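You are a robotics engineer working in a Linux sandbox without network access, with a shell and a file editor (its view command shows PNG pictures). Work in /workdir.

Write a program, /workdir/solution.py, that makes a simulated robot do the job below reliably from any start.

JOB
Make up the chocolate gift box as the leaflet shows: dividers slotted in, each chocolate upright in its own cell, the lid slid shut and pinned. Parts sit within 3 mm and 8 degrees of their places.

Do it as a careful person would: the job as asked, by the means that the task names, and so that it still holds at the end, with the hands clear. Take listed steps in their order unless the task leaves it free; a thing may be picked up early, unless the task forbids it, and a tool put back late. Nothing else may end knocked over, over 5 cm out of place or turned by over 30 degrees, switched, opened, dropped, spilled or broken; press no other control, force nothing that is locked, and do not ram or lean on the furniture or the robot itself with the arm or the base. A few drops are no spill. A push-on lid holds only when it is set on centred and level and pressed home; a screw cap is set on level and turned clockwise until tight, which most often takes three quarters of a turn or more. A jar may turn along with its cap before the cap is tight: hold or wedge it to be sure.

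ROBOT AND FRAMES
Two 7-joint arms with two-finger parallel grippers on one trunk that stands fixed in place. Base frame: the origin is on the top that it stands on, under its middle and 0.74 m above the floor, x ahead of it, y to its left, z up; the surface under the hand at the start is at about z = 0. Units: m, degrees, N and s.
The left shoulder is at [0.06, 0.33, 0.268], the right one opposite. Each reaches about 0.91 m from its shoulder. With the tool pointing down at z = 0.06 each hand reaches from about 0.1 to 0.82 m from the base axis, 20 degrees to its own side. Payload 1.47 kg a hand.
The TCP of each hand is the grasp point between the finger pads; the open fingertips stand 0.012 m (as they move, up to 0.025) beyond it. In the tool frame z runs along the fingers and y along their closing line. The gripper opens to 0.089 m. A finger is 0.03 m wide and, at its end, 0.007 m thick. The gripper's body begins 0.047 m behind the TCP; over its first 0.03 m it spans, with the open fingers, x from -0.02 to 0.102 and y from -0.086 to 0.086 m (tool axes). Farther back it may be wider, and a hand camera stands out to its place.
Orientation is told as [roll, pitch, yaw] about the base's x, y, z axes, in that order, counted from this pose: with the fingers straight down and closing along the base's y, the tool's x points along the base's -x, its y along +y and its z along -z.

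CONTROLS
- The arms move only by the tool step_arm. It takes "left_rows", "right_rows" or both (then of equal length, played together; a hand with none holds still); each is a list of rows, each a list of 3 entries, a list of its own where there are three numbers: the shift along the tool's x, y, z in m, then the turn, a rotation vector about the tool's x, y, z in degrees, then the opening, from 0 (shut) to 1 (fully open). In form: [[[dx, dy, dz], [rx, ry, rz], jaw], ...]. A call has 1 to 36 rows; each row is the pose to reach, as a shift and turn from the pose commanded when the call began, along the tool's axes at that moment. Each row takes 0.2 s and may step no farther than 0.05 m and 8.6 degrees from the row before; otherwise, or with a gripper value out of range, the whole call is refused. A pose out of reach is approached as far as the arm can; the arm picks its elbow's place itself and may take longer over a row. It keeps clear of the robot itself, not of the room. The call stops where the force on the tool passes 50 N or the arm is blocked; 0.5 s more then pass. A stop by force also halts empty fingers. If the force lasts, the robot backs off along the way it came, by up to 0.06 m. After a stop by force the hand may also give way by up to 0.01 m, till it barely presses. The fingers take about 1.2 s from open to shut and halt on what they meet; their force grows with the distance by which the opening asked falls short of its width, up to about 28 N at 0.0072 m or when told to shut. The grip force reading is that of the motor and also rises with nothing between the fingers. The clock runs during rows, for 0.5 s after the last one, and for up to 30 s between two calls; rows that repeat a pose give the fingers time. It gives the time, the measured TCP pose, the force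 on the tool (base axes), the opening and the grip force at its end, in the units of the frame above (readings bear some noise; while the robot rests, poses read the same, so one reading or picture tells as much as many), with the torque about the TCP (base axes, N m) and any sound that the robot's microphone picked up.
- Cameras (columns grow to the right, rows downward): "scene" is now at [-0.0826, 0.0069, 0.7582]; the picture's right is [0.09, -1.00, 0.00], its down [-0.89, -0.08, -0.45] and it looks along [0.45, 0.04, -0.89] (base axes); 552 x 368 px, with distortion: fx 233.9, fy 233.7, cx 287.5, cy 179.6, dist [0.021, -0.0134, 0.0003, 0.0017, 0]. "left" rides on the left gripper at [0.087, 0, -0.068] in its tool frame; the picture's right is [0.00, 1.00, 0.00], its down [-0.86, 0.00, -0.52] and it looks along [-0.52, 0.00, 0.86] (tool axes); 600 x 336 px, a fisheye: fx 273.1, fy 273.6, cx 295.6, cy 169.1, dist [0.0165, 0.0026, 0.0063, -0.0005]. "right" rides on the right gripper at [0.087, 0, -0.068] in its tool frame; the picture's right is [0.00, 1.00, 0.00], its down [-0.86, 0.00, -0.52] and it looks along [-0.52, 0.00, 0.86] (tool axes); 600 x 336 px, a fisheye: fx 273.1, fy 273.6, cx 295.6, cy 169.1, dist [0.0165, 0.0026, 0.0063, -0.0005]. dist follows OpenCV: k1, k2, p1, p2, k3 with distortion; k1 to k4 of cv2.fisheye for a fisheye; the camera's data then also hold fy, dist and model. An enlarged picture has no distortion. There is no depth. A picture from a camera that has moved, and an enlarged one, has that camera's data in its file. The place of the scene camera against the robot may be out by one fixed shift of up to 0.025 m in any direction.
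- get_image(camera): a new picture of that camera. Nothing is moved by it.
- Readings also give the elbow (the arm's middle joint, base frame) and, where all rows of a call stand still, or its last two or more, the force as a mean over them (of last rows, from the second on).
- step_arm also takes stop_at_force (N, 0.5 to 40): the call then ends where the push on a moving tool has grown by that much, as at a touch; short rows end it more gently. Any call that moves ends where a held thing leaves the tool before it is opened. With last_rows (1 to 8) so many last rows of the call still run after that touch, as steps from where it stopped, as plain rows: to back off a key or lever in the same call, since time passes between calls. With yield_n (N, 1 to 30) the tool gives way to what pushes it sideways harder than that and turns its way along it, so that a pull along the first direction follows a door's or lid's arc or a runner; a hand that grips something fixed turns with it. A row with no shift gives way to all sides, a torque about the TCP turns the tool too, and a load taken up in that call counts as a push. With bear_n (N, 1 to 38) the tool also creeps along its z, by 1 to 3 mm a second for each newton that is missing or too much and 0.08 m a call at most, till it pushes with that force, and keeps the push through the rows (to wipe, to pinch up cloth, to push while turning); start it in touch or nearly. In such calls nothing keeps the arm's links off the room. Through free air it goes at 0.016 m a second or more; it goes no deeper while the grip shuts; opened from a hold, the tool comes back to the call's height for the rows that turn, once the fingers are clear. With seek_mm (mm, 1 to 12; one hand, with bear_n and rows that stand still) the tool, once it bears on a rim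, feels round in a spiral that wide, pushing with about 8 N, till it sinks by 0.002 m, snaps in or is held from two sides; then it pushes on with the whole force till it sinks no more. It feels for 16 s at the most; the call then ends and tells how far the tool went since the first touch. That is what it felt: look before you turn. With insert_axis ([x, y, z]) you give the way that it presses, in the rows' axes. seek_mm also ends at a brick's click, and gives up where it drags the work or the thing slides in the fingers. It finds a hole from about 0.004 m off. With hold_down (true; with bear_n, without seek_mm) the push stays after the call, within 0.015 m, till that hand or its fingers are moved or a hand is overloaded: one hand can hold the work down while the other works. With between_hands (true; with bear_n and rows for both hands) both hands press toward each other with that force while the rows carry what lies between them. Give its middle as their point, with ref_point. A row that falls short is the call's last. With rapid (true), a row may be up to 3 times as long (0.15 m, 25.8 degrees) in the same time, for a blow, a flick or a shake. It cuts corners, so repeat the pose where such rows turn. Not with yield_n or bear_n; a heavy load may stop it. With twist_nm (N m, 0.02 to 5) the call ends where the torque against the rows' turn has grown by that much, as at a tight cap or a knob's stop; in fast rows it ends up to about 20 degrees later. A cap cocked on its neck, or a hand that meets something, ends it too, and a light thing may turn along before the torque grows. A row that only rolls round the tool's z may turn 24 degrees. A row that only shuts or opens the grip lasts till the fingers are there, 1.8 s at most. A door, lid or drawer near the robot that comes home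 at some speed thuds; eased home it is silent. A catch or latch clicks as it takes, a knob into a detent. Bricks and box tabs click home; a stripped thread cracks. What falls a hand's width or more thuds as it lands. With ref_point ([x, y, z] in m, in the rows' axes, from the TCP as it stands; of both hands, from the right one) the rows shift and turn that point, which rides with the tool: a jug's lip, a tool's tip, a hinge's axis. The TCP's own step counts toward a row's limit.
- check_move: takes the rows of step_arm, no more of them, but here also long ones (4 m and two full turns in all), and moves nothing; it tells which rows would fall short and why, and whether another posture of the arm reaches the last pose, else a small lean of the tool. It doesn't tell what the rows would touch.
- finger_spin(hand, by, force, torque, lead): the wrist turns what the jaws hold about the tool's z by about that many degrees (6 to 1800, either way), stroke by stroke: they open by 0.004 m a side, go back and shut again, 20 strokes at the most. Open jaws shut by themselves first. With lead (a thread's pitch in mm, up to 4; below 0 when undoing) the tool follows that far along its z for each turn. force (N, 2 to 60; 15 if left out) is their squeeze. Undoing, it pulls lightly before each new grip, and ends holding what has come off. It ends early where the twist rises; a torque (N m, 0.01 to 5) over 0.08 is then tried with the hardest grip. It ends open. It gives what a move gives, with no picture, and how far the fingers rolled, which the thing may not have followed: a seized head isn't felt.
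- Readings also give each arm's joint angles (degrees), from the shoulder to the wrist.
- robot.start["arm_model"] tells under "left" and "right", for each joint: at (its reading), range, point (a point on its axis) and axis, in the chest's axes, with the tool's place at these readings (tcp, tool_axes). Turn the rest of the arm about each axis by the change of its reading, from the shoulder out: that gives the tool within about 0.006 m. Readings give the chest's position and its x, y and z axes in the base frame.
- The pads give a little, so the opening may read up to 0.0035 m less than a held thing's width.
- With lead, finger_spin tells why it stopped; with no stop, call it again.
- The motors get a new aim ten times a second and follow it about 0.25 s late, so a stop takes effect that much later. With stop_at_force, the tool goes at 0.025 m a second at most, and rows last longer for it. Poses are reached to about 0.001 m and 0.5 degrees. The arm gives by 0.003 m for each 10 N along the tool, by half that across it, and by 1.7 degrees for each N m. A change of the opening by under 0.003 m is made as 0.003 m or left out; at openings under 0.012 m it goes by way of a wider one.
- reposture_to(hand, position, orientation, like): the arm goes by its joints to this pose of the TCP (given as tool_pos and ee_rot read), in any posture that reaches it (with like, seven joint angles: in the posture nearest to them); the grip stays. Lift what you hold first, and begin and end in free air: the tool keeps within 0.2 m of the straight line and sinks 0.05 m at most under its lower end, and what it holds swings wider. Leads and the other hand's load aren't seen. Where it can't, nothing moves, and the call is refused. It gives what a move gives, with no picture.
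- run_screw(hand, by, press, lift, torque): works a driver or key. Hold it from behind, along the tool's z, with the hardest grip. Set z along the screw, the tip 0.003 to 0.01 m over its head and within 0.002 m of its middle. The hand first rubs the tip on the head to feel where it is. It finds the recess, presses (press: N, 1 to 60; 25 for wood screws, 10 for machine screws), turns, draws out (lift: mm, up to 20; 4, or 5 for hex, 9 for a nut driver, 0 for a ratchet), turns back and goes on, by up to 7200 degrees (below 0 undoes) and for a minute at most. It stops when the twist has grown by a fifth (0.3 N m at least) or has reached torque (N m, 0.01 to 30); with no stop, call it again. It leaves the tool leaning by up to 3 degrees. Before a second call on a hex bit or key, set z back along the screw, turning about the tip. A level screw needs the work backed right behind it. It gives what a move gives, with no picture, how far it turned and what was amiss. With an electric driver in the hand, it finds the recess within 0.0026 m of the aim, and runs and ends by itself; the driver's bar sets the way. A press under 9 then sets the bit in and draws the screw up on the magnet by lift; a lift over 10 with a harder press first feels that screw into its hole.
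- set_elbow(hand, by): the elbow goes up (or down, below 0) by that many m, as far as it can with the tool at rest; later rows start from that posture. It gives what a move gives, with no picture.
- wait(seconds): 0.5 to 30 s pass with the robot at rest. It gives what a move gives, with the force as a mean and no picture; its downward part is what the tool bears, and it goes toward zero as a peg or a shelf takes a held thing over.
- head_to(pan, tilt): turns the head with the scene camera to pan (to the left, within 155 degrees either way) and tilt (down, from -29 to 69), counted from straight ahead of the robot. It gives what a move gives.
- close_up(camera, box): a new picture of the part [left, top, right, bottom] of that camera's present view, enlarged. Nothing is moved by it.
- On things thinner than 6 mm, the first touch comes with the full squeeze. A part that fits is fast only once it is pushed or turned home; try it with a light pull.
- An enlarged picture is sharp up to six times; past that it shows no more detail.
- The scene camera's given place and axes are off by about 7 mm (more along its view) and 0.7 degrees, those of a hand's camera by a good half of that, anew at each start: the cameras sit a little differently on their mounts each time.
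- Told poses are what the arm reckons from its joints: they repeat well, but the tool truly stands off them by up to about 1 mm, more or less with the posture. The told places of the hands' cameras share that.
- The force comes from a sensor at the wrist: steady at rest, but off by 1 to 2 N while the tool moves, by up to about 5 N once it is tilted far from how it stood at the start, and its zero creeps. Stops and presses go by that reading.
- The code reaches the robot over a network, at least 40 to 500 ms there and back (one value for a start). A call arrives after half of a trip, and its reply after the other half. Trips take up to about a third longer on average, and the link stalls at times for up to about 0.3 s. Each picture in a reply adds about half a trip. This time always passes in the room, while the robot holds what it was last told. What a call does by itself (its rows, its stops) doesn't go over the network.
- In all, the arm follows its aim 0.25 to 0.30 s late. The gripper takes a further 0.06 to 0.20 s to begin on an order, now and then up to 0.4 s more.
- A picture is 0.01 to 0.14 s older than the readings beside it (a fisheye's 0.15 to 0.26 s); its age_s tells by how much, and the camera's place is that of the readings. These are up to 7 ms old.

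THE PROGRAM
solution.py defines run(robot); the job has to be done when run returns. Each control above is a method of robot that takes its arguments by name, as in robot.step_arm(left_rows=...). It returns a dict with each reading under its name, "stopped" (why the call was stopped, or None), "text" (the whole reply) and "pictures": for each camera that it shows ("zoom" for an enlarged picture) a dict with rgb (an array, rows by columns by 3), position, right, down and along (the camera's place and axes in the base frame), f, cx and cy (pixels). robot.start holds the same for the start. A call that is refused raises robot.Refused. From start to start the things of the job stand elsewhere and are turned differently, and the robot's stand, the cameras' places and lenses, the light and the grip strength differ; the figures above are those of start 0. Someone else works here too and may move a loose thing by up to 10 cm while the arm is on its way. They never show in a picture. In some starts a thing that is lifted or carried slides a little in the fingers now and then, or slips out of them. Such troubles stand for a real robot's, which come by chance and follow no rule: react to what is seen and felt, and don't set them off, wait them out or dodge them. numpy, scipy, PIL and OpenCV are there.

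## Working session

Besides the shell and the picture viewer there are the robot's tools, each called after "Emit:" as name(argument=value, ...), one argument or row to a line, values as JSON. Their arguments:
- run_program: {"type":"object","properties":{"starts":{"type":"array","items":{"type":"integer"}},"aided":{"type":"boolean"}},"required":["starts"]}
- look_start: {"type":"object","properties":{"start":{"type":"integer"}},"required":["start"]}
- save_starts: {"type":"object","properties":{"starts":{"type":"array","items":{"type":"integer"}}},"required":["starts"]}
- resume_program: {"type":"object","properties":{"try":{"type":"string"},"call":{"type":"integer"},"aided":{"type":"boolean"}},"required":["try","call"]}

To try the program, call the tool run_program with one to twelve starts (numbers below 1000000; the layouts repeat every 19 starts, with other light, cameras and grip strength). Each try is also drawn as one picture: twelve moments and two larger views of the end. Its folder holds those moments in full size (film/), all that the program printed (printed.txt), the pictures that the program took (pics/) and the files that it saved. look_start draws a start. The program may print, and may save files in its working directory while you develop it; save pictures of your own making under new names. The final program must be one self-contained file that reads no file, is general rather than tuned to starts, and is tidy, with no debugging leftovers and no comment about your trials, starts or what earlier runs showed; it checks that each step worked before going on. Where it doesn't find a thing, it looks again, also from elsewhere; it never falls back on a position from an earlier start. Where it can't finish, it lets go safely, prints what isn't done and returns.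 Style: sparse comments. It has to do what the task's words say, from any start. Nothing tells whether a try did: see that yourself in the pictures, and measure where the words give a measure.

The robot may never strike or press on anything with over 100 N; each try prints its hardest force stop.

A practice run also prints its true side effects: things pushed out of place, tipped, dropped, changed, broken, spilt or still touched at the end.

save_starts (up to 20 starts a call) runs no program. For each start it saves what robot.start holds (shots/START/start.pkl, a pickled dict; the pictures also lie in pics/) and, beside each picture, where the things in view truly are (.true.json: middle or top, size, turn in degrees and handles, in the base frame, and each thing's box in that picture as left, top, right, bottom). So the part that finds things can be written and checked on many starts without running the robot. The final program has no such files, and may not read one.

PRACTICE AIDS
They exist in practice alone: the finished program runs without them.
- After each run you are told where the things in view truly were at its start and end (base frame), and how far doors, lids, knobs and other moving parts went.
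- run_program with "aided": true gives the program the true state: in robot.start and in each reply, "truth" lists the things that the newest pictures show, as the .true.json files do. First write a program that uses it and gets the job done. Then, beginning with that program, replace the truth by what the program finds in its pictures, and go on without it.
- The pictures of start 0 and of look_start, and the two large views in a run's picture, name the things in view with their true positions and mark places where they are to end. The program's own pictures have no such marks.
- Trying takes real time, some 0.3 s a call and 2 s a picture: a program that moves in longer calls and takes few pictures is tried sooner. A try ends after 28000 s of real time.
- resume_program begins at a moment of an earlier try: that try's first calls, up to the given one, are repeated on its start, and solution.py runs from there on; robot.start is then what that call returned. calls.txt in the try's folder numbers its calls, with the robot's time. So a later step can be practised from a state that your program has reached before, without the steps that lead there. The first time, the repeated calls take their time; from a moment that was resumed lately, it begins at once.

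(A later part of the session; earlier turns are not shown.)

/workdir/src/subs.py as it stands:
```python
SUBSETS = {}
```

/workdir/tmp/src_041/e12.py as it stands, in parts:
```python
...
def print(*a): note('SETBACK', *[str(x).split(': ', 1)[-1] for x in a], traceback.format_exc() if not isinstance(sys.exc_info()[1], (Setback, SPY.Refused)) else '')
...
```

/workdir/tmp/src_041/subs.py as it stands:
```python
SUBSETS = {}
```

```bash
cd /workdir && cat src/35_round.py && cat src/17_things.py && cat src/dbg0.py && cat subs.py && cat off.py
```

```text
# ---------------------------------------------------------------- round things in pictures

def spiral(count):
    """Directions spread evenly over the sphere."""
    z = np.linspace(1, -1, count)
    return np.array([math.sqrt(1 - h * h) * toward(137.508 * k) + h * Z for k, h in enumerate(z)])


DIRECTIONS = spiral(2500)
ROUND = (3 * MM, 3 * MM, 3 * MM, 8, 8, 0.01)


def level(T):
    """The same pose of a round thing, with its y axis level."""
    return pose(T[:3, 3], rot(heading(T[:3, 2]) * Z) @ rot(angle_between(T[:3, 2], Z) * Y))


def outline(view, colours, middle, radius):
    """Lines of sight along the outline of the thing that is seen in the direction of middle."""
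    tones = np.nan_to_num(view.tones[::2, ::2])
    pixels = np.stack(np.meshgrid(*[np.arange(0, n, 2) for n in view.size]), -1)
    away = norm(np.cross(view.rays(pixels), middle - view.eye)) / radius
    alike, solid = coloured(tones, colours), ~coloured(tones, "table")
    labels = np.uint8(np.select([alike & (away < 0.6), alike & (away < 1.3) | solid & (away < 0.8), away < 1.8],
                                [cv2.GC_FGD, cv2.GC_PR_FGD, cv2.GC_PR_BGD], cv2.GC_BGD))
    if np.sum(labels == cv2.GC_FGD) < 30:
        return None
    image = np.uint8(np.clip(128 + np.dstack([120 * np.tanh(2.5 * tones[..., :2]), 50 * tones[..., 2]]), 0, 255))
    cv2.grabCut(image, labels, None, np.zeros((1, 65)), np.zeros((1, 65)), 4, cv2.GC_INIT_WITH_MASK)
    mask = cv2.morphologyEx(labels & 1, cv2.MORPH_OPEN, cv2.getStructuringElement(cv2.MORPH_ELLIPSE, (7, 7)))
    contours = cv2.findContours(mask, cv2.RETR_EXTERNAL, cv2.CHAIN_APPROX_NONE)[0]
    return view.rays(2.0 * max(contours, key=len)[:, 0]) if contours else None


def tangent_planes(view, rays, distance, screens):
    """Outward normals of the planes of sight that graze an outline where nothing stands in front of it."""
    sight = unit(rays.mean(0))
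    around = rot(np.arange(0, 360, 5)[:, None] * sight) @ unit(np.cross(sight, view.T[:3, 0]))
    reach = rays / (rays @ sight)[:, None] @ around.T
    beside = view.eye + distance * rays[reach.argmax(0)] + 1.2 * MM * around
    return unit(around - reach.max(0)[:, None] * sight)[view.sees(beside, screens)]


def fit_tangents(shape, normals, eyes, axes):
    """For each direction of a round shape's axis: its foot's place between the planes, and the share that it touches."""
    wanted = (normals * eyes).sum(1) - shape.extent(axes @ normals.T)
    weight = np.ones_like(wanted)
    for tolerance in np.geomspace(3 * MM, 0.35 * MM, 8):
        weighted = weight[:, None] * normals.T
        feet = np.linalg.solve(weighted @ normals + 1e-9 * np.eye(3), weighted @ wanted[..., None])[..., 0]
        weight = 1 / (1 + ((feet @ normals.T - wanted) / tolerance) ** 2)
    return feet, weight.mean(1)


def pin_guesses(views, middles):
    """For each direction of the pin's axis: its head's place, and how much the pictures show a shaft there."""
    across = [np.eye(3) - np.outer(*[unit(middle - view.eye)] * 2) for view, middle in zip(views, middles)]
    head = np.linalg.solve(sum(across), sum(a @ view.eye for a, view in zip(across, views)))
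    shaft = head - DIRECTIONS[:, None] * np.linspace(0.015, 0.036, 8)[:, None]
    scores = 0
    for view in views:
        slope = cv2.morphologyEx(view.image, cv2.MORPH_GRADIENT, np.ones((9, 9))).max(2)
        side = 2.35 * MM * unit(np.cross(DIRECTIONS, head - view.eye))[:, None]
        edged = sum(np.minimum(sample(slope, view.project(shaft + sign * side)), 0.25) for sign in (-1, 1))
        scores += ((0.3 + edged) * coloured(sample(view.tones, view.project(shaft)), "tan wood cream")).mean(1)
    return np.tile(head, (len(DIRECTIONS), 1)), scores / len(views) / 2


def outline_near(view, kind, near, radius=0.035):
    T, score = Mosaic([view], near[2], near - radius, near + radius, MM).best_match(kind.patches)
    rays = outline(view, kind.colours, T[:3, 3] + near[2] * Z, kind.shape.radius) if score > 0.2 else None
    if rays is None:
        raise Setback(f"the {kind.name} is not where it was")
    return rays


def fit_round(views, outlines, kind, near, screens):
    """The pose of a chocolate or the pin, the share of its edges that is found, and its lead over other poses."""
    if kind is PIN:
        places, scores = pin_guesses(views, [view.eye + rays.mean(0) for view, rays in zip(views, outlines)])
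    else:
        normals = [tangent_planes(view, rays, norm(near - view.eye), screens) for view, rays in zip(views, outlines)]
        eyes = np.repeat([view.eye for view in views], [len(n) for n in normals], 0)
        places, scores = fit_tangents(kind.shape, np.concatenate(normals), eyes, DIRECTIONS)
    picks = [0]
    for _ in range(5):
        picks.append(np.where((DIRECTIONS @ DIRECTIONS[picks].T).max(1) < (0.997 if kind is PIN else 0.95), scores, 0).argmax())
    fits = []
    for k in picks:
        T, share = fit_edges(views, kind.shape, pose(places[k], upright_along(DIRECTIONS[k])), ROUND, 2 * MM, screens)
        fits.append((share + scores[(DIRECTIONS @ T[:3, 2]) > 0.995].max(), share, T))
    best, share, T = max(fits, key=lambda fit: fit[0])
    return T, share, best - max([score for score, _, other in fits if angle_between(other[:3, 2], T[:3, 2]) > 20], default=0)


def strange_grain(view, known):
    """The picture's grain without the edges of the known things."""
    grain = view.grain()
    for thing in known:
        points, directions = thing.shape.edges(apply(inv(thing.T), view.eye))
        dashes = apply(thing.T, points[:, None] + directions[:, None] * [[-2 * MM], [2 * MM]])
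        dashes = dashes[view.sees(dashes.mean(1), screens_of(other for other in known if other is not thing))]
        cv2.polylines(grain, np.int32(view.project(dashes).round()), False, (0, 0), 4)
    return grain


def find_among(views, kind, known, places):
    """The pose of a round thing near one of the places, among the known things, or None."""
    random = np.random.default_rng(0)
    outlines = [np.array(kind.shape.edges(0.22 * rot(tilt * Y) @ Z)) for tilt in range(2, 184, 4)]
    outlines = np.array([edges[:, np.linspace(0, edges.shape[1] - 1, 48).astype(int)] for edges in outlines])
    signs = [np.float32(np.dstack([strange_grain(view, known), coloured(view.tones, kind.colours)])) for view in views]

    def scores(view, signs, places, axes):
        sight = unit(view.eye - places)
        across = unit(np.cross(axes, sight))
        tilts = np.degrees(np.arccos(np.clip((sight * axes).sum(1), -1, 1)))
        points, directions = outlines[np.int32(tilts / 4)].swapaxes(0, 1) @ np.stack([np.cross(across, axes), across, axes], 1)
        pixels, ahead, inside = (view.project(places[:, None] + p) for p in (points, points + MM * directions, 0.7 * points))
        return (with_grain(sample(signs, pixels), ahead - pixels) + 0.1 * sample(signs, inside)[..., 2]).mean(1)

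    x = np.stack([random.choice(places, 30000), random.choice(DIRECTIONS, 30000)], 1)
    for scale in np.geomspace(4, 0.7, 10):
        x = x[np.all([thing.shape.distance(apply(inv(thing.T), x[:, 0])) > 0.6 * kind.shape.radius for thing in known], 0)]
        x[:, 1] = unit(x[:, 1])
        total = sum(scores(view, cv2.GaussianBlur(sign, (0, 0), scale), *x.swapaxes(0, 1)) for view, sign in zip(views, signs))
        best = x[np.argsort(-total)[:150]]
        x = np.repeat(best, 30, 0) + random.normal(0, scale, (4500, 2, 3)) * [[MM], [0.3]] * random.random((4500, 1, 1)) ** 2
    T, share = fit_edges(views, kind.shape, pose(best[0, 0], upright_along(best[0, 1])), ROUND, 2 * MM, screens_of(known))
    note("among", round(total.max() / len(views), 2), round(share, 2))
    return T if total.max() / len(views) + share > 0.93 else None
# ---------------------------------------------------------------- the things

# Hue, saturation and lightness, once the table has been made its usual blue.
COLOURS = {
    "table": ((-180, -90), (0.06, 9), (-9, 9)),
    "glass": ((-150, -131), (0.06, 9), (-9, 9)),
    "pale": ((-180, 180), (0, 0.075), (-0.45, 9)),
    "cream": ((35, 110), (0.065, 0.2), (-0.4, 9)),
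    "red": ((-25, 14), (0.3, 9), (-9, 9)),
    "bark": ((-90, 60), (0.03, 0.35), (-9, -0.6)),
    "cocoa": ((-30, 25), (0.035, 0.3), (-9, 9)),
    "brown": ((14, 45), (0.12, 0.7), (-9, -0.1)),
    "wood": ((28, 57), (0.2, 0.75), (-9, 9)),
    "tan": ((55, 88), (0.16, 0.5), (-9, 9)),
    "gold": ((63, 90), (0.5, 9), (-9, 9)),
    "green": ((90, 135), (0.22, 9), (-9, 9)),
}


class Kind:
    """A kind of thing. Its looks from above, at height z, are patches of colour that stand out from their rims."""

    def __init__(self, name, shape, z, *patches):
        self.name, self.shape, self.z, self.patches = name, shape, z * MM, patches
        self.colours = patches[0][0] if patches else None


class Thing:
    def __init__(self, kind, T):
        self.kind, self.shape, self.T = kind, kind.shape, T

    @property
    def middle(self):
        return apply(self.T, (self.shape.points.min(0) + self.shape.points.max(0)) / 2)

    @property
    def tilt(self):
        return angle_between(self.T[:3, 2], Z)


def patch(colours, xs, ys, rim=0, weight=1.0, band=999):
    return colours, block(xs, ys, (0, 0))[:, :2], rim * MM, weight, band * MM


# A chocolate's origin is this far above its foot, the pin's is in its head.
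WAIST = 12 * MM


def chocolate(name, colours, *profile):
    return Kind(name, Lathe(*(np.array(profile) - (WAIST / MM, 0))), 16, patch(colours, (-12, 12), (-12, 12), 14))


def plain(name, colours, x, y, z):
    return Kind(name, Solid([block((-x, x), (-y, y), (0, z))]), z, patch(colours, (-x, x), (-y, y), 10))


# The box's x points to the side where the lid goes in, its y to the back row.
FLOOR, LEDGE, PIN_X = 5.1 * MM, 36.9 * MM, 74.3 * MM
BOX = Kind("box", box_shape(), 44, patch("wood", (-80, 80), (-75.5, 75.5), 10, band=7))
BAR = Kind("lid's bar", Solid([block((68.75, 79.85), (-70.8, 70.8), (3, 18))]), 15)
LID = Kind("lid", Solid([*BAR.shape.blocks, block((-75.5, 79.85), (-71, 71), (0, 3))]), 15,
           patch("wood", (68.75, 79.85), (-71, 71), 8), patch("glass", (-75, 65), (-71, 71), 20, 0.3))
LONG = Kind("long divider", Board(71.95, 23.5, 1), 3, patch("tan", (-72, 72), (-10, 10), 6))
SHORT = Kind("short divider", Board(67.45, 22, -1), 3, patch("tan", (-67.5, 67.5), (-10, 10), 6))
PIN = Kind("pin", Lathe((-41, 0.6), (-36.8, 2.35), (-12.7, 2.35), (-12.7, 4.9), (-6.7, 4.9), (-6.7, 8.8), (1.2, 9),
                        (4.6, 7.6), (6.8, 5.2)), 12, patch("red", (-7, 7), (-7, 7), 7))
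TOADSTOOL = chocolate("toadstool", "red", (0, 13.5), (1, 14), (13.4, 13.9), (19.1, 12.7), (24.7, 8.8), (27, 2.8))
MOSS = chocolate("moss", "green", (0, 10.2), (4.9, 13.8), (15.3, 14.1), (21.9, 11.6), (26, 4.5))
SNOWDROP = chocolate("snowdrop", "cream", (0, 14.1), (12.1, 14.1), (20.2, 9), (28, 1))
ACORN = chocolate("acorn", "gold brown bark", (0, 9.8), (3.5, 14.1), (12.2, 14.5), (20.4, 11.5), (25.8, 6.6), (29, 1.1))
STUMP = chocolate("stump", "bark cocoa brown wood tan", (0, 14.6), (23.5, 12.9), (24, 12.4))
DIVIDERS = LONG, SHORT
SMALL = PIN, TOADSTOOL, MOSS, SNOWDROP, ACORN, STUMP
RACK = plain("rack", "tan", 45, 81, 15.6)
RACK_FULL = plain("rack with dividers", "tan", 76, 81, 29)
SLAB = plain("slab", "pale", 85, 85, 12)
HOLDER = Kind("pin holder", Lathe((0, 24), (34, 24)), 32, patch("tan", (-20, 20), (-20, 20), 14))
LEAFLET = Kind("leaflet", Solid([block((0.62 * z, 195), (-212 - z / 25, 212 + z / 25), (z, z + 10))
                                 for z in range(0, 270, 10)], 1.0), 0,
               patch("pale cream", (0, 20), (-210, 210)), patch("table", (-20, 0), (-210, 210)),
               patch("table", (5, 150), (-205, 205), weight=-2),
               patch("table", (0, 20), (215, 240), weight=0.4), patch("table", (0, 20), (-215, -240), weight=0.4))
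MAST = Kind("mast", Solid([block((-60, 81), (-30, 30), (62, 112)), block((-120, 25), (-25, 25), (0, 900))], 1.0), 0)
MAST_FOOT = Kind("mast foot", Lathe((0, 56), (62, 56)), 0)
ARM_BASE = Kind("arm base", Lathe((0, 57), (340, 57)), 0)
ARM_FOOT = Kind("arm foot", Lathe((0, 64), (12, 64)), 0)
KEEP_OUT = Kind("zone round an arm's base", Lathe((0, 80), (200, 80)), 0)

# How far above its foot the fingertips hold a chocolate.
HOLDS = {TOADSTOOL: 7 * MM, MOSS: 9.5 * MM, SNOWDROP: 8.5 * MM, ACORN: 6.5 * MM, STUMP: 12 * MM}
DIVIDER_Z = FLOOR + 9.8 * MM
ROWS = {1: (TOADSTOOL, STUMP, SNOWDROP), 0: (SNOWDROP, ACORN, MOSS), -1: (MOSS, TOADSTOOL, STUMP)}
# The leaflet's steps: each part, and its place in the box's frame.
STEPS = [(LONG, flat_pose(0, y, 0, DIVIDER_Z)) for y in (0.022, -0.022)]
STEPS += [(SHORT, flat_pose(x, 0, 90, DIVIDER_Z)) for x in (-0.0235, 0.0235)]
STEPS += [(ROWS[j][i + 1], pose((0.047 * i, 0.044 * j, FLOOR + WAIST))) for j in ROWS for i in (-1, 1, 0)]
STEPS += [(LID, pose((0, 0, LEDGE))), (PIN, pose((PIN_X, 0, LEDGE + 30.7 * MM)))]
import time, pickle
np.set_printoptions(precision=2, suppress=True, linewidth=200)
_log = open('log.txt', 'w', buffering=1); _t0 = time.time(); SPY = None
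def note(*a): _log.write('%4.0f %4.0f ' % (SPY.last['time_s'] if SPY else 0, time.time() - _t0) + ' '.join(str(x) for x in a) + '\n')
def mm(T): return offset(np.eye(4), T) * [1e3, 1e3, 1e3, 1, 1, 1]
class Spy:
    def __init__(s, robot):
        global SPY
        s.r = robot; s.start = robot.start; s.Refused = robot.Refused; s.truth = robot.start.get('truth'); s.last = robot.start; SPY = s; s.n = 0; s.seen = {}
    def __getattr__(s, n):
        def f(**k):
            try: r = getattr(s.r, n)(**k)
            except s.Refused as e:
                note('REFUSED', n, str(e)[:200], k.get('hand'), np.array(k.get('position', 0)), np.array(k.get('like', 0))); raise
            s.n += 1
            if 'time_s' in r: s.last = r
            if r.get('truth'): s.truth = r['truth']; s.seen.update({(t['name'], tuple(np.round(t['centre'], 2))): t for t in s.truth})
            if r.get('stopped'): note('  stop', n, s.n, r['stopped'].split(';')[0][:110].replace('the force on the tool changed by as much as was asked', 'touch'))
            return r
        return f
_picture = Hand.picture; _count = itertools.count()
def picture(h, *a):
    v = _picture(h, *a); v.number = next(_count)
    rgb = np.uint8(np.clip(np.round(v.rgb), 0, 255))
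    pickle.dump(dict(jpg=cv2.imencode('.png', rgb[:, :, ::-1], [cv2.IMWRITE_PNG_COMPRESSION, 1])[1], told=v.told, f=v.f, centre=v.centre, tool=h.T, opening=h.opening, side=h.side,
                     q=h.q, T=v.T, mount=h.mount, tint=h.table_tint, truth=SPY.truth, call=SPY.n, tag=' '.join(f.name for f in __import__('traceback').extract_stack()[-9:-1])), open('v%03d.pkl' % v.number, 'wb'))
    return v
Hand.picture = picture; TAG = ['']
_init = View.__init__
def init(v, hand, p): _init(v, hand, p); v.rgb = np.asarray(p['rgb'])
View.__init__ = init
def check(t):
    if not SPY.truth: return
    word = {'lid': 'lid', 'pin': 'pin', 'box': 'box'}.get(t.kind.name, t.kind.name + ('' if 'div' in t.kind.name else ' choc'))
    c = [u for u in SPY.truth if word in u['name'] and 'holder' not in u['name']]
    if c:
        u = min(c, key=lambda u: norm(np.array(u['centre']) - t.middle))
        note('   true-est', t.kind.name, (u['centre'] - t.middle) * 1e3, 'tilt', u['tilt'], round(t.tilt), 'dyaw %.1f' % wrap(u['yaw'] - heading(t.T[:3, 0]), 90) if t.kind not in SMALL else '')
MISPLACE = lambda: 0
# subs.py start:steps ... -> src/subs.py (which steps to run on which start) and build
import sys,pickle,os
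d={round(pickle.load(open(f"shots/{a.split(':')[0]}/start.pkl",'rb'))['left_tool_pos'][0],4):eval('['+a.split(':')[1]+']') for a in sys.argv[1:]}
open('src/subs.py','w').write(f'SUBSETS = {d}\n'); os.system('./build.sh src/dbg0.py src/subs.py src/e9.py')
from lib import *
import pickle,glob,time,sys
from truth import truth
np.set_printoptions(precision=2,suppress=True,linewidth=180)
class FH:
    def __init__(s): s.mount=np.eye(4); s.white=None; s.q=None; s.E=np.eye(4)
    def error(s,q): return s.E
def load(f,h):
    p,tool,tr=pickle.load(open(f,'rb'))[:3]; h.T=pose(*tool); h.opening=p.get('opening',.0888); v=View(h,p); v.rgb=p['rgb']; v.name=f.split('/')[-1][:-4]; v.truth=tr; return v
def draw(v,items,out=None):
    im=v.rgb[:,:,::-1].copy()
    for T,sh in items:
        P=apply(T,sh.points); P=P[v.sees(P,[(a,b.blocks) for a,b in items])]
        for p in v.project(P): cv2.circle(im,tuple(np.round(p*16).astype(int)),10,(0,255,0),-1,cv2.LINE_AA,4)
    cv2.imwrite(out or f'/workdir/tmp/fit_{v.name}.png',im)
def mm(T): return offset(np.eye(4),T)*[1e3,1e3,1e3,1,1,1]
import lib
def note(*a): print(*a)
lib.note=note; lib.mm=mm
HANDS={}
def loadv(f,own=True):
    d=pickle.load(open(f,'rb')); h=FH() if own else HANDS.setdefault((f.rsplit('/',1)[0],d['side']),FH())
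    h.T=d['tool']; h.opening=d['opening']; h.mount=d['mount']; h.table_tint=d['tint']; h.side=d['side']; T=d['told']; h.q=d.get('q'); h.E=d['T']@inv(T@h.mount) if 'T' in d else np.eye(4)
    rgb=cv2.imdecode(d['jpg'],1)[:,:,::-1]
    v=View(h,dict(rgb=rgb,position=T[:3,3],right=T[:3,0],down=T[:3,1],along=T[:3,2],f=d['f'],cx=d['centre'][0],cy=d['centre'][1]))
    v.tool=h.T; v.opening=h.opening; v.extra=d.get('extra'); v.pads=d.get('pads',np.eye(4)); v.rgb=rgb; v.name=f.split('/')[-1][:-4]; v.truth=d['truth']; v.tag=d['tag']; v.call=d['call']; v.file=f; return v
class Fake:
    class Refused(Exception): pass
    def __init__(s,n): s.start=pickle.load(open(f'/workdir/shots/{n}/start.pkl','rb'))
def world(run,first,last,n):
    """a Job with the room as the saved survey views first..last show it"""
    j=Job(Fake(n)); vs=[loadv(f'runs/{run}/v{k:03d}.pkl') for k in (1,3)]
    (_,j.room.low[1]),j.room.high=table_extent(vs,j.room)
    j.views=[loadv(f'runs/{run}/v{k:03d}.pkl') for k in range(first,last+1)]
    o=lib.note; lib.note=lambda *a:0; j.take_stock(); lib.note=o
    for h in j.hands: h.q=j.parking(h); h.T=h.aim=h.chain.forward(h.q)[0][0]
    return j
def tags(run,word):
    return [int(f[-7:-4]) for f in sorted(glob.glob(f'runs/{run}/v*.pkl')) if word in pickle.load(open(f,'rb'))['tag']]
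def dry(j):
    """makes the job's hands move without a robot"""
    for h in j.hands:
        def swing(goal,q,splits=3,h=h): h.q=q; h.T=h.aim=goal
        def move(*goals,h=h,**k):
            for g in goals:
                for T in between(h.aim,g,.02):
                    q,ok=h.chain.solve(T,h.q); h.q=q[0]; h.T=h.aim=T
        h.swing=swing; h.move=move; h.rest=lambda *a:0; h.can_reach=lambda g:True
        def jaws(gap,dwell=1,h=h): h.gap=h.opening=gap
        h.jaws=jaws
    return j
def first_world(run):
    t=tags(run,'overview'); return dry(world(run,t[0],t[3],int(run.split('start')[1])%19))
RUNS=['026_start%d'%s for s in (38,39,40,60,42,43,45,46,47,48,49,52)]+['021_start%d'%s for s in (6,12,13,15,16,17,18)]
KINDS={k.name:k for k in vars(lib).values() if isinstance(k,Kind)}
def layout(n):
    th,low,high=pickle.load(open('/workdir/tmp/worlds.pkl','rb'))[n]
    j=dry(Job(Fake(n))); j.room.low,j.room.high=low,high; j.room.things=[Thing(KINDS[a],T) for a,T in th]; j.box=j.room.things[0]
    if j.box.T[1,0]>0: j.box.T=j.box.T@flat_pose(0,0,180)
    for h in j.hands: h.q=j.parking(h); h.T=h.aim=h.chain.tool_at(h.q)
    return j
```

```bash
cd /workdir && ls runs/042_start270 runs/042_start270/film; cmp solution.py tmp/final_041.py && echo same
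```

```text
runs/042_start270:
calls.txt
film
film.png
pics
printed.txt
solution.py

runs/042_start270/film:
00_0s.png
01_52s.png
02_136s.png
03_217s.png
04_340s.png
05_526s.png
06_803s.png
07_997s.png
08_1228s.png
09_1513s.png
10_2084s.png
11_2361s.png
same
```

View /workdir/runs/042_start270/film.png

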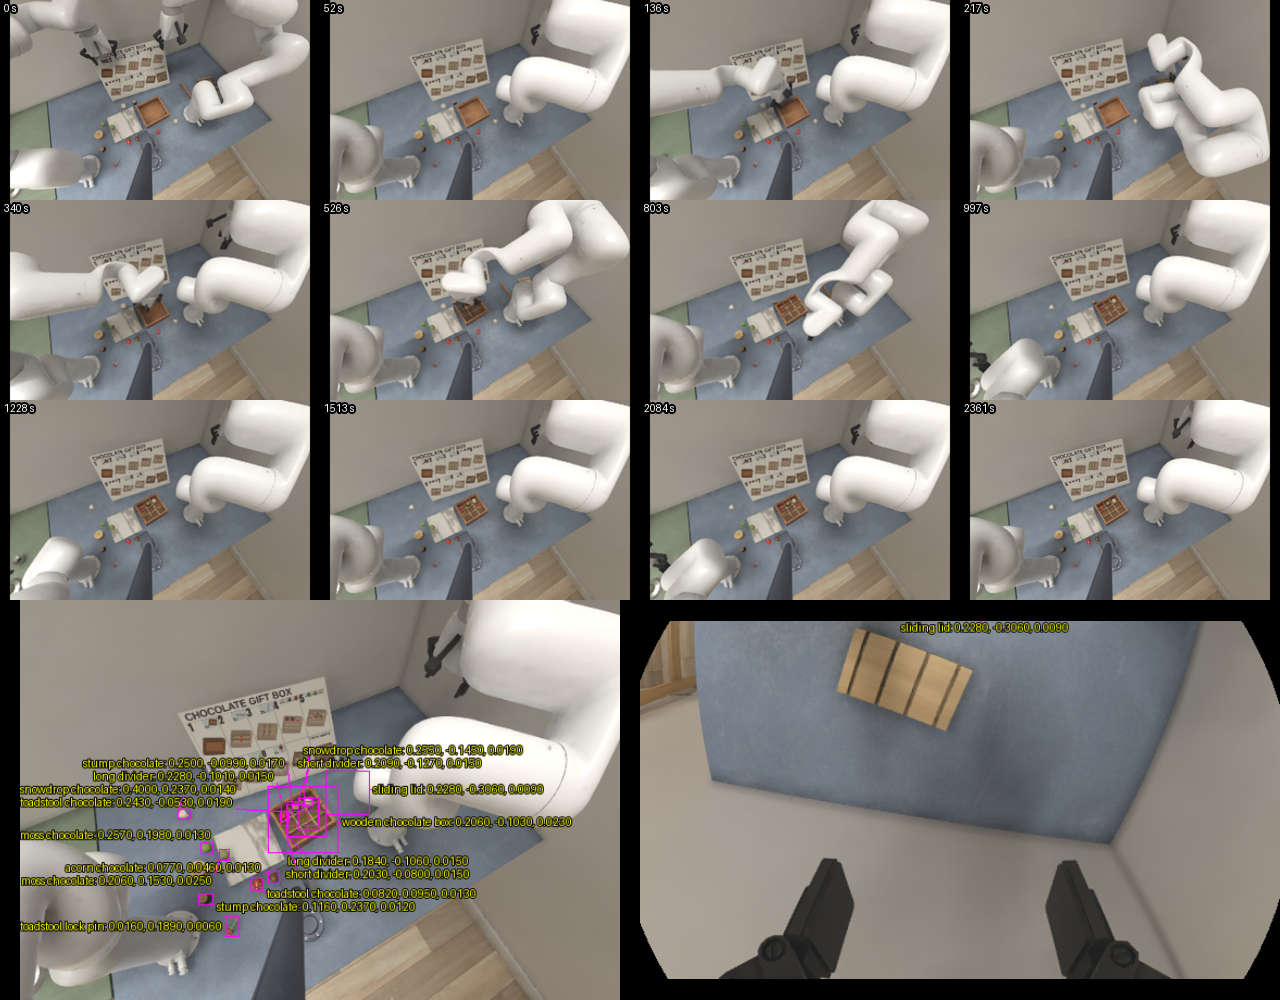

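```bash
cd /workdir && cat mont.py; ls runs/042_start270/pics/*.png | wc -l; cat runs/042_start270/pics/999_zoom.json; grep -n "close_up" runs/042_start270/calls.txt | awk '{print $1,$2,$3}' | tr '\n' ';' | cut -c1-1500; head -5 runs/042_start270/calls.txt
```

```text
import sys,cv2,numpy as np
# mont.py out cols [r] files...
out,cols=sys.argv[1],int(sys.argv[2]); fs=sys.argv[3:]; rot=False; size=None
while fs[0] in('r',) or fs[0].startswith('s='):
    if fs[0]=='r': rot=True
    else: size=int(fs[0][2:])
    fs=fs[1:]
ims=[cv2.imread(f) for f in fs]
if rot: ims=[i[::-1,::-1].copy() for i in ims]
if size: ims=[cv2.resize(i,None,fx=size/i.shape[1],fy=size/i.shape[1],interpolation=cv2.INTER_AREA if size<i.shape[1] else cv2.INTER_CUBIC) for i in ims]
H=max(i.shape[0] for i in ims);W=max(i.shape[1] for i in ims)
rows=-(-len(ims)//cols); M=np.zeros((H*rows,W*cols,3),np.uint8)
for k,(i,f) in enumerate(zip(ims,fs)):
    cv2.putText(i,f.split('/')[-1][:-4],(4,14),0,.45,(0,255,255),1)
    M[k//cols*H:k//cols*H+i.shape[0],k%cols*W:k%cols*W+i.shape[1]]=i
cv2.imwrite(out,M)
345
{"position": [0.2157, 0.337, 0.2982], "right": [-0.7057, 0.7085, -0.002], "down": [0.7085, 0.7057, -0.0044], "along": [-0.0017, -0.0044, -1.0], "f": 1043.6, "cx": 295.9, "cy": 288.5, "age_s": 0.231}5:5 6.7 s;6:6 6.9 s;9:9 11.7 s;10:10 11.8 s;15:15 19.2 s;18:18 22.5 s;23:23 31.0 s;26:26 34.1 s;31:31 43.1 s;36:36 59.8 s;41:41 70.6 s;44:44 73.4 s;48:48 83.7 s;51:51 87.3 s;56:56 96.8 s;61:61 114.4 s;64:64 122.8 s;67:67 129.6 s;70:70 136.0 s;73:73 140.3 s;77:77 149.7 s;83:83 168.4 s;86:86 174.6 s;90:90 186.4 s;93:93 192.2 s;96:96 196.9 s;99:99 201.0 s;103:103 211.5 s;106:106 218.2 s;109:109 221.7 s;114:114 230.6 s;117:117 233.1 s;122:122 245.3 s;125:125 248.2 s;130:130 256.2 s;133:133 259.3 s;136:136 261.9 s;139:139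 264.1 s;142:142 266.4 s;145:145 270.0 s;149:149 273.9 s;152:152 276.8 s;155:155 279.5 s;158:158 282.3 s;162:162 291.2 s;166:166 298.8 s;169:169 301.1 s;172:172 303.4 s;175:175 305.7 s;178:178 308.0 s;183:183 325.3 s;188:188 334.9 s;191:191 341.0 s;198:198 353.8 s;208:208 370.0 s;211:211 377.5 s;216:216 383.3 s;224:224 395.1 s;226:226 397.1 s;235:235 415.5 s;238:238 421.7 s;241:241 429.6 s;246:246 434.7 s;254:254 445.9 s;256:256 447.9 s;265:265 466.4 s;268:268 471.9 s;271:271 481.1 s;276:276 486.3 s;285:285 500.6 s;287:287 502.6 s;296:296 521.4 s;299:299 527.5 s;302:302 533.5 s;307:307 538.9 s;315:315 551.8 s;317:317 553.9 s;326:326 572.2 s;329:329 578.5 s;332:332 584.7 s;335:335 590.1 s;340:340 596.4 s;349:349 607.6 s;357:357 619.5 s;360:360 625.7 s;365:365 636.7 s;369:369 642.1 s;374:374 649.8 s;388:388 671.8 s;391:391 675.4 s;396:396 683.3 s;399:399 686.9 s;403:403 697.1 s;406:406 700.2 s;411:411 709.4 s;414:414 723.8 s;419:419 733.3 s;422:422 736.9 s;425:425 7
1 0.8 s step_arm
2 2.0 s step_arm
3 5.5 s reposture_to
4 6.6 s wait
5 6.7 s close_up
```

```bash
cd /workdir && F=$(awk '$4=="close_up" && $2>985 && $2<1330 {printf "runs/042_start270/pics/%03d_zoom.png ", $1}' runs/042_start270/calls.txt); echo $F | wc -w; python3 mont.py tmp/o.png 9 s=190 $F
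```

```text
53[ WARN:0@0.011] global loadsave.cpp:275 findDecoder imread_('runs/042_start270/pics/575_zoom.png'): can't open/read file: check file path/integrity
[ WARN:0@0.011] global loadsave.cpp:275 findDecoder imread_('runs/042_start270/pics/578_zoom.png'): can't open/read file: check file path/integrity
[ WARN:0@0.011] global loadsave.cpp:275 findDecoder imread_('runs/042_start270/pics/582_zoom.png'): can't open/read file: check file path/integrity
[ WARN:0@0.011] global loadsave.cpp:275 findDecoder imread_('runs/042_start270/pics/586_zoom.png'): can't open/read file: check file path/integrity
[ WARN:0@0.011] global loadsave.cpp:275 findDecoder imread_('runs/042_start270/pics/589_zoom.png'): can't open/read file: check file path/integrity
[ WARN:0@0.011] global loadsave.cpp:275 findDecoder imread_('runs/042_start270/pics/592_zoom.png'): can't open/read file: check file path/integrity
[ WARN:0@0.011] global loadsave.cpp:275 findDecoder imread_('runs/042_start270/pics/595_zoom.png'): can't open/read file: check file path/integrity
[ WARN:0@0.011] global loadsave.cpp:275 findDecoder imread_('runs/042_start270/pics/600_zoom.png'): can't open/read file: check file path/integrity
[ WARN:0@0.011] global loadsave.cpp:275 findDecoder imread_('runs/042_start270/pics/603_zoom.png'): can't open/read file: check file path/integrity
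[ WARN:0@0.011] global loadsave.cpp:275 findDecoder imread_('runs/042_start270/pics/608_zoom.png'): can't open/read file: check file path/integrity
[ WARN:0@0.011] global loadsave.cpp:275 findDecoder imread_('runs/042_start270/pics/613_zoom.png'): can't open/read file: check file path/integrity
[ WARN:0@0.011] global loadsave.cpp:275 findDecoder imread_('runs/042_start270/pics/616_zoom.png'): can't open/read file: check file path/integrity
[ WARN:0@0.011] global loadsave.cpp:275 findDecoder imread_('runs/042_start270/pics/622_zoom.png'): can't open/read file: check file path/integrity
[ WARN:0@0.051] global loadsave.cpp:275 findDecoder imread_('runs/042_start270/pics/647_zoom.png'): can't open/read file: check file path/integrity
[ WARN:0@0.051] global loadsave.cpp:275 findDecoder imread_('runs/042_start270/pics/650_zoom.png'): can't open/read file: check file path/integrity
[ WARN:0@0.051] global loadsave.cpp:275 findDecoder imread_('runs/042_start270/pics/655_zoom.png'): can't open/read file: check file path/integrity
[ WARN:0@0.051] global loadsave.cpp:275 findDecoder imread_('runs/042_start270/pics/660_zoom.png'): can't open/read file: check file path/integrity
[ WARN:0@0.051] global loadsave.cpp:275 findDecoder imread_('runs/042_start270/pics/663_zoom.png'): can't open/read file: check file path/integrity
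[ WARN:0@0.051] global loadsave.cpp:275 findDecoder imread_('runs/042_start270/pics/667_zoom.png'): can't open/read file: check file path/integrity
[ WARN:0@0.051] global loadsave.cpp:275 findDecoder imread_('runs/042_start270/pics/670_zoom.png'): can't open/read file: check file path/integrity
[ WARN:0@0.079] global loadsave.cpp:275 findDecoder imread_('runs/042_start270/pics/681_zoom.png'): can't open/read file: check file path/integrity
[ WARN:0@0.093] global loadsave.cpp:275 findDecoder imread_('runs/042_start270/pics/689_zoom.png'): can't open/read file: check file path/integrity
[ WARN:0@0.093] global loadsave.cpp:275 findDecoder imread_('runs/042_start270/pics/692_zoom.png'): can't open/read file: check file path/integrity
[ WARN:0@0.093] global loadsave.cpp:275 findDecoder imread_('runs/042_start270/pics/695_zoom.png'): can't open/read file: check file path/integrity
[ WARN:0@0.093] global loadsave.cpp:275 findDecoder imread_('runs/042_start270/pics/698_zoom.png'): can't open/read file: check file path/integrity
[ WARN:0@0.106] global loadsave.cpp:275 findDecoder imread_('runs/042_start270/pics/704_zoom.png'): can't open/read file: check file path/integrity
[ WARN:0@0.106] global loadsave.cpp:275 findDecoder imread_('runs/042_start270/pics/707_zoom.png'): can't open/read file: check file path/integrity
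[ WARN:0@0.120] global loadsave.cpp:275 findDecoder imread_('runs/042_start270/pics/714_zoom.png'): can't open/read file: check file path/integrity
[ WARN:0@0.120] global loadsave.cpp:275 findDecoder imread_('runs/042_start270/pics/717_zoom.png'): can't open/read file: check file path/integrity
[ WARN:0@0.120] global loadsave.cpp:275 findDecoder imread_('runs/042_start270/pics/720_zoom.png'): can't open/read file: check file path/integrity
[ WARN:0@0.120] global loadsave.cpp:275 findDecoder imread_('runs/042_start270/pics/724_zoom.png'): can't open/read file: check file path/integrity
[ WARN:0@0.120] global loadsave.cpp:275 findDecoder imread_('runs/042_start270/pics/728_zoom.png'): can't open/read file: check file path/integrity
[ WARN:0@0.120] global loadsave.cpp:275 findDecoder imread_('runs/042_start270/pics/732_zoom.png'): can't open/read file: check file path/integrity
[ WARN:0@0.120] global loadsave.cpp:275 findDecoder imread_('runs/042_start270/pics/735_zoom.png'): can't open/read file: check file path/integrity
[ WARN:0@0.134] global loadsave.cpp:275 findDecoder imread_('runs/042_start270/pics/741_zoom.png'): can't open/read file: check file path/integrity
[ WARN:0@0.134] global loadsave.cpp:275 findDecoder imread_('runs/042_start270/pics/746_zoom.png'): can't open/read file: check file path/integrity
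[ WARN:0@0.134] global loadsave.cpp:275 findDecoder imread_('runs/042_start270/pics/751_zoom.png'): can't open/read file: check file path/integrity
[ WARN:0@0.134] global loadsave.cpp:275 findDecoder imread_('runs/042_start270/pics/754_zoom.png'): can't open/read file: check file path/integrity
[ WARN:0@0.134] global loadsave.cpp:275 findDecoder imread_('runs/042_start270/pics/757_zoom.png'): can't open/read file: check file path/integrity
[ WARN:0@0.159] global loadsave.cpp:275 findDecoder imread_('runs/042_start270/pics/769_zoom.png'): can't open/read file: check file path/integrity
[ WARN:0@0.159] global loadsave.cpp:275 findDecoder imread_('runs/042_start270/pics/772_zoom.png'): can't open/read file: check file path/integrity
[ WARN:0@0.159] global loadsave.cpp:275 findDecoder imread_('runs/042_start270/pics/777_zoom.png'): can't open/read file: check file path/integrity
Traceback (most recent call last):
  File "/workdir/mont.py", line 10, in <module>
    if size: ims=[cv2.resize(i,None,fx=size/i.shape[1],fy=size/i.shape[1],interpolation=cv2.INTER_AREA if size<i.shape[1] else cv2.INTER_CUBIC) for i in ims]
                                            ^^^^^^^
AttributeError: 'NoneType' object has no attribute 'shape'
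```

View /workdir/tmp/o.png

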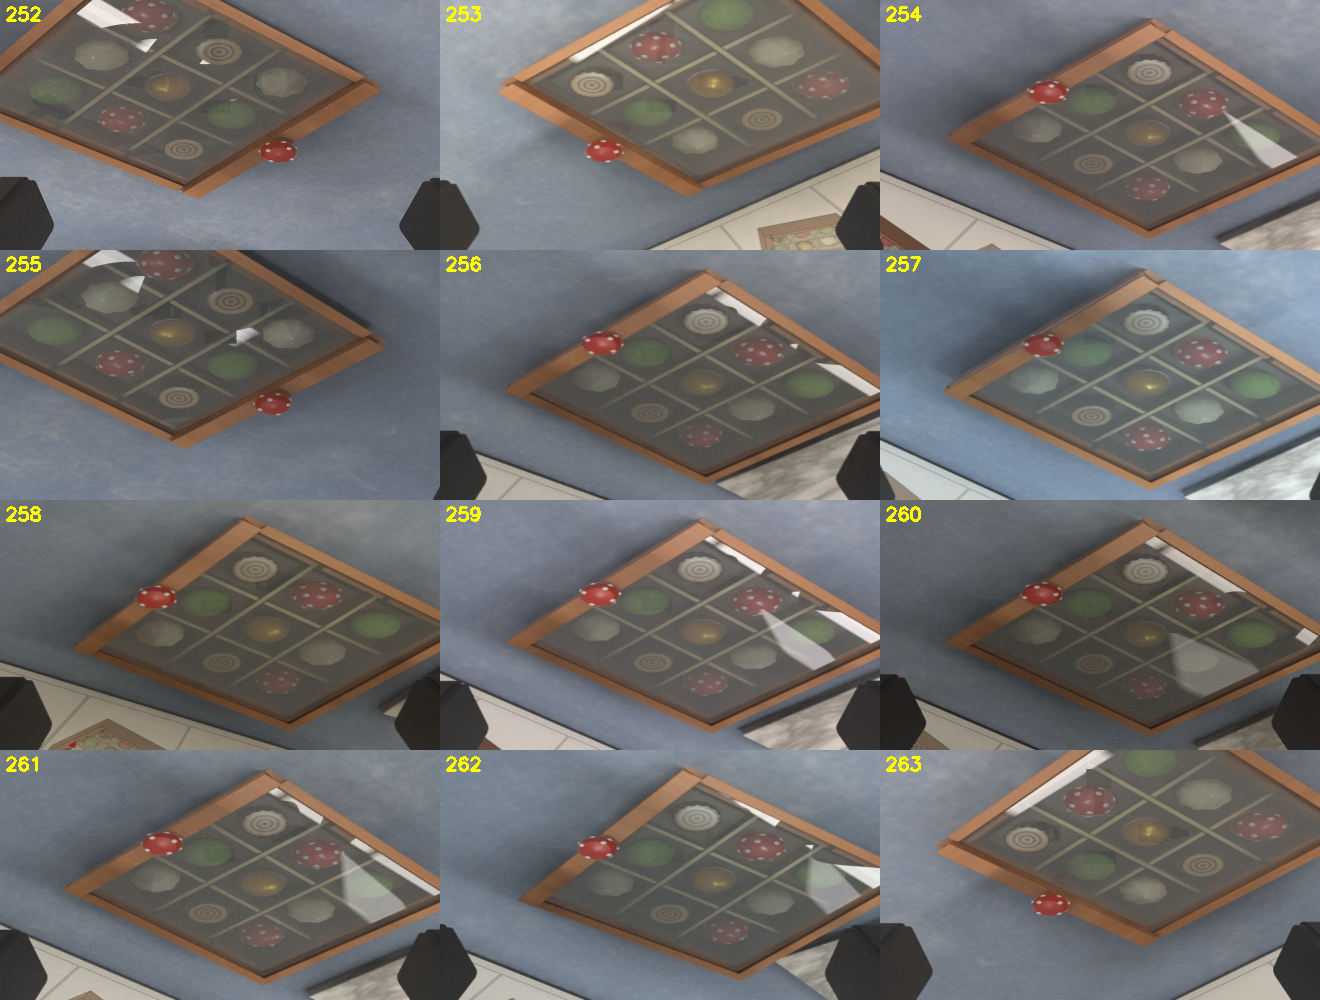

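```bash
cd /workdir && cat > pt.py <<'E'
# pt.py rundir t1 t2 cols size -> tmp/o.png : the program's pictures between two robot times
import sys,glob,os
d='runs/'+sys.argv[1]; t1,t2=map(float,sys.argv[2:4])
ts=[float(l.split()[1]) for l in open(d+'/calls.txt') if 'close_up' in l]
fs=sorted(glob.glob(d+'/pics/*_zoom.png'),key=lambda f:int(f.split('/')[-1].split('_')[0]))
print(len(ts),len(fs))
sel=[f for t,f in zip(ts,fs) if t1<t<t2]; print([(f.split('/')[-1][:-9],t) for t,f in zip(ts,fs) if t1<t<t2])
os.system(f'python3 mont.py tmp/o.png {sys.argv[4]} s={sys.argv[5]} '+' '.join(sel))
E
python3 pt.py 042_start270 985 1330 9 190
```

```text
342 342
[('631', 985.4), ('634', 988.8), ('639', 998.1), ('643', 1001.6), ('646', 1004.0), ('649', 1010.7), ('652', 1013.4), ('661', 1022.3), ('664', 1024.6), ('669', 1043.4), ('675', 1054.0), ('678', 1060.1), ('684', 1074.3), ('688', 1079.3), ('693', 1085.4), ('701', 1095.2), ('710', 1106.5), ('713', 1112.0), ('718', 1123.7), ('723', 1134.4), ('726', 1137.3), ('730', 1144.5), ('733', 1148.1), ('738', 1157.6), ('742', 1166.0), ('745', 1169.7), ('748', 1173.2), ('753', 1183.2), ('756', 1185.8), ('759', 1188.9), ('762', 1191.3), ('765', 1193.6), ('768', 1195.8), ('771', 1198.4), ('774', 1201.7), ('778', 1205.6), ('781', 1207.8), ('784', 1210.7), ('788', 1219.6), ('793', 1228.7), ('797', 1237.6), ('800', 1240.0), ('803', 1242.4), ('806', 1244.8), ('811', 1263.9), ('816', 1274.1), ('819', 1280.2), ('822', 1286.7), ('828', 1295.2), ('831', 1299.0), ('835', 1306.9), ('838', 1310.2), ('843', 1319.2)]
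```

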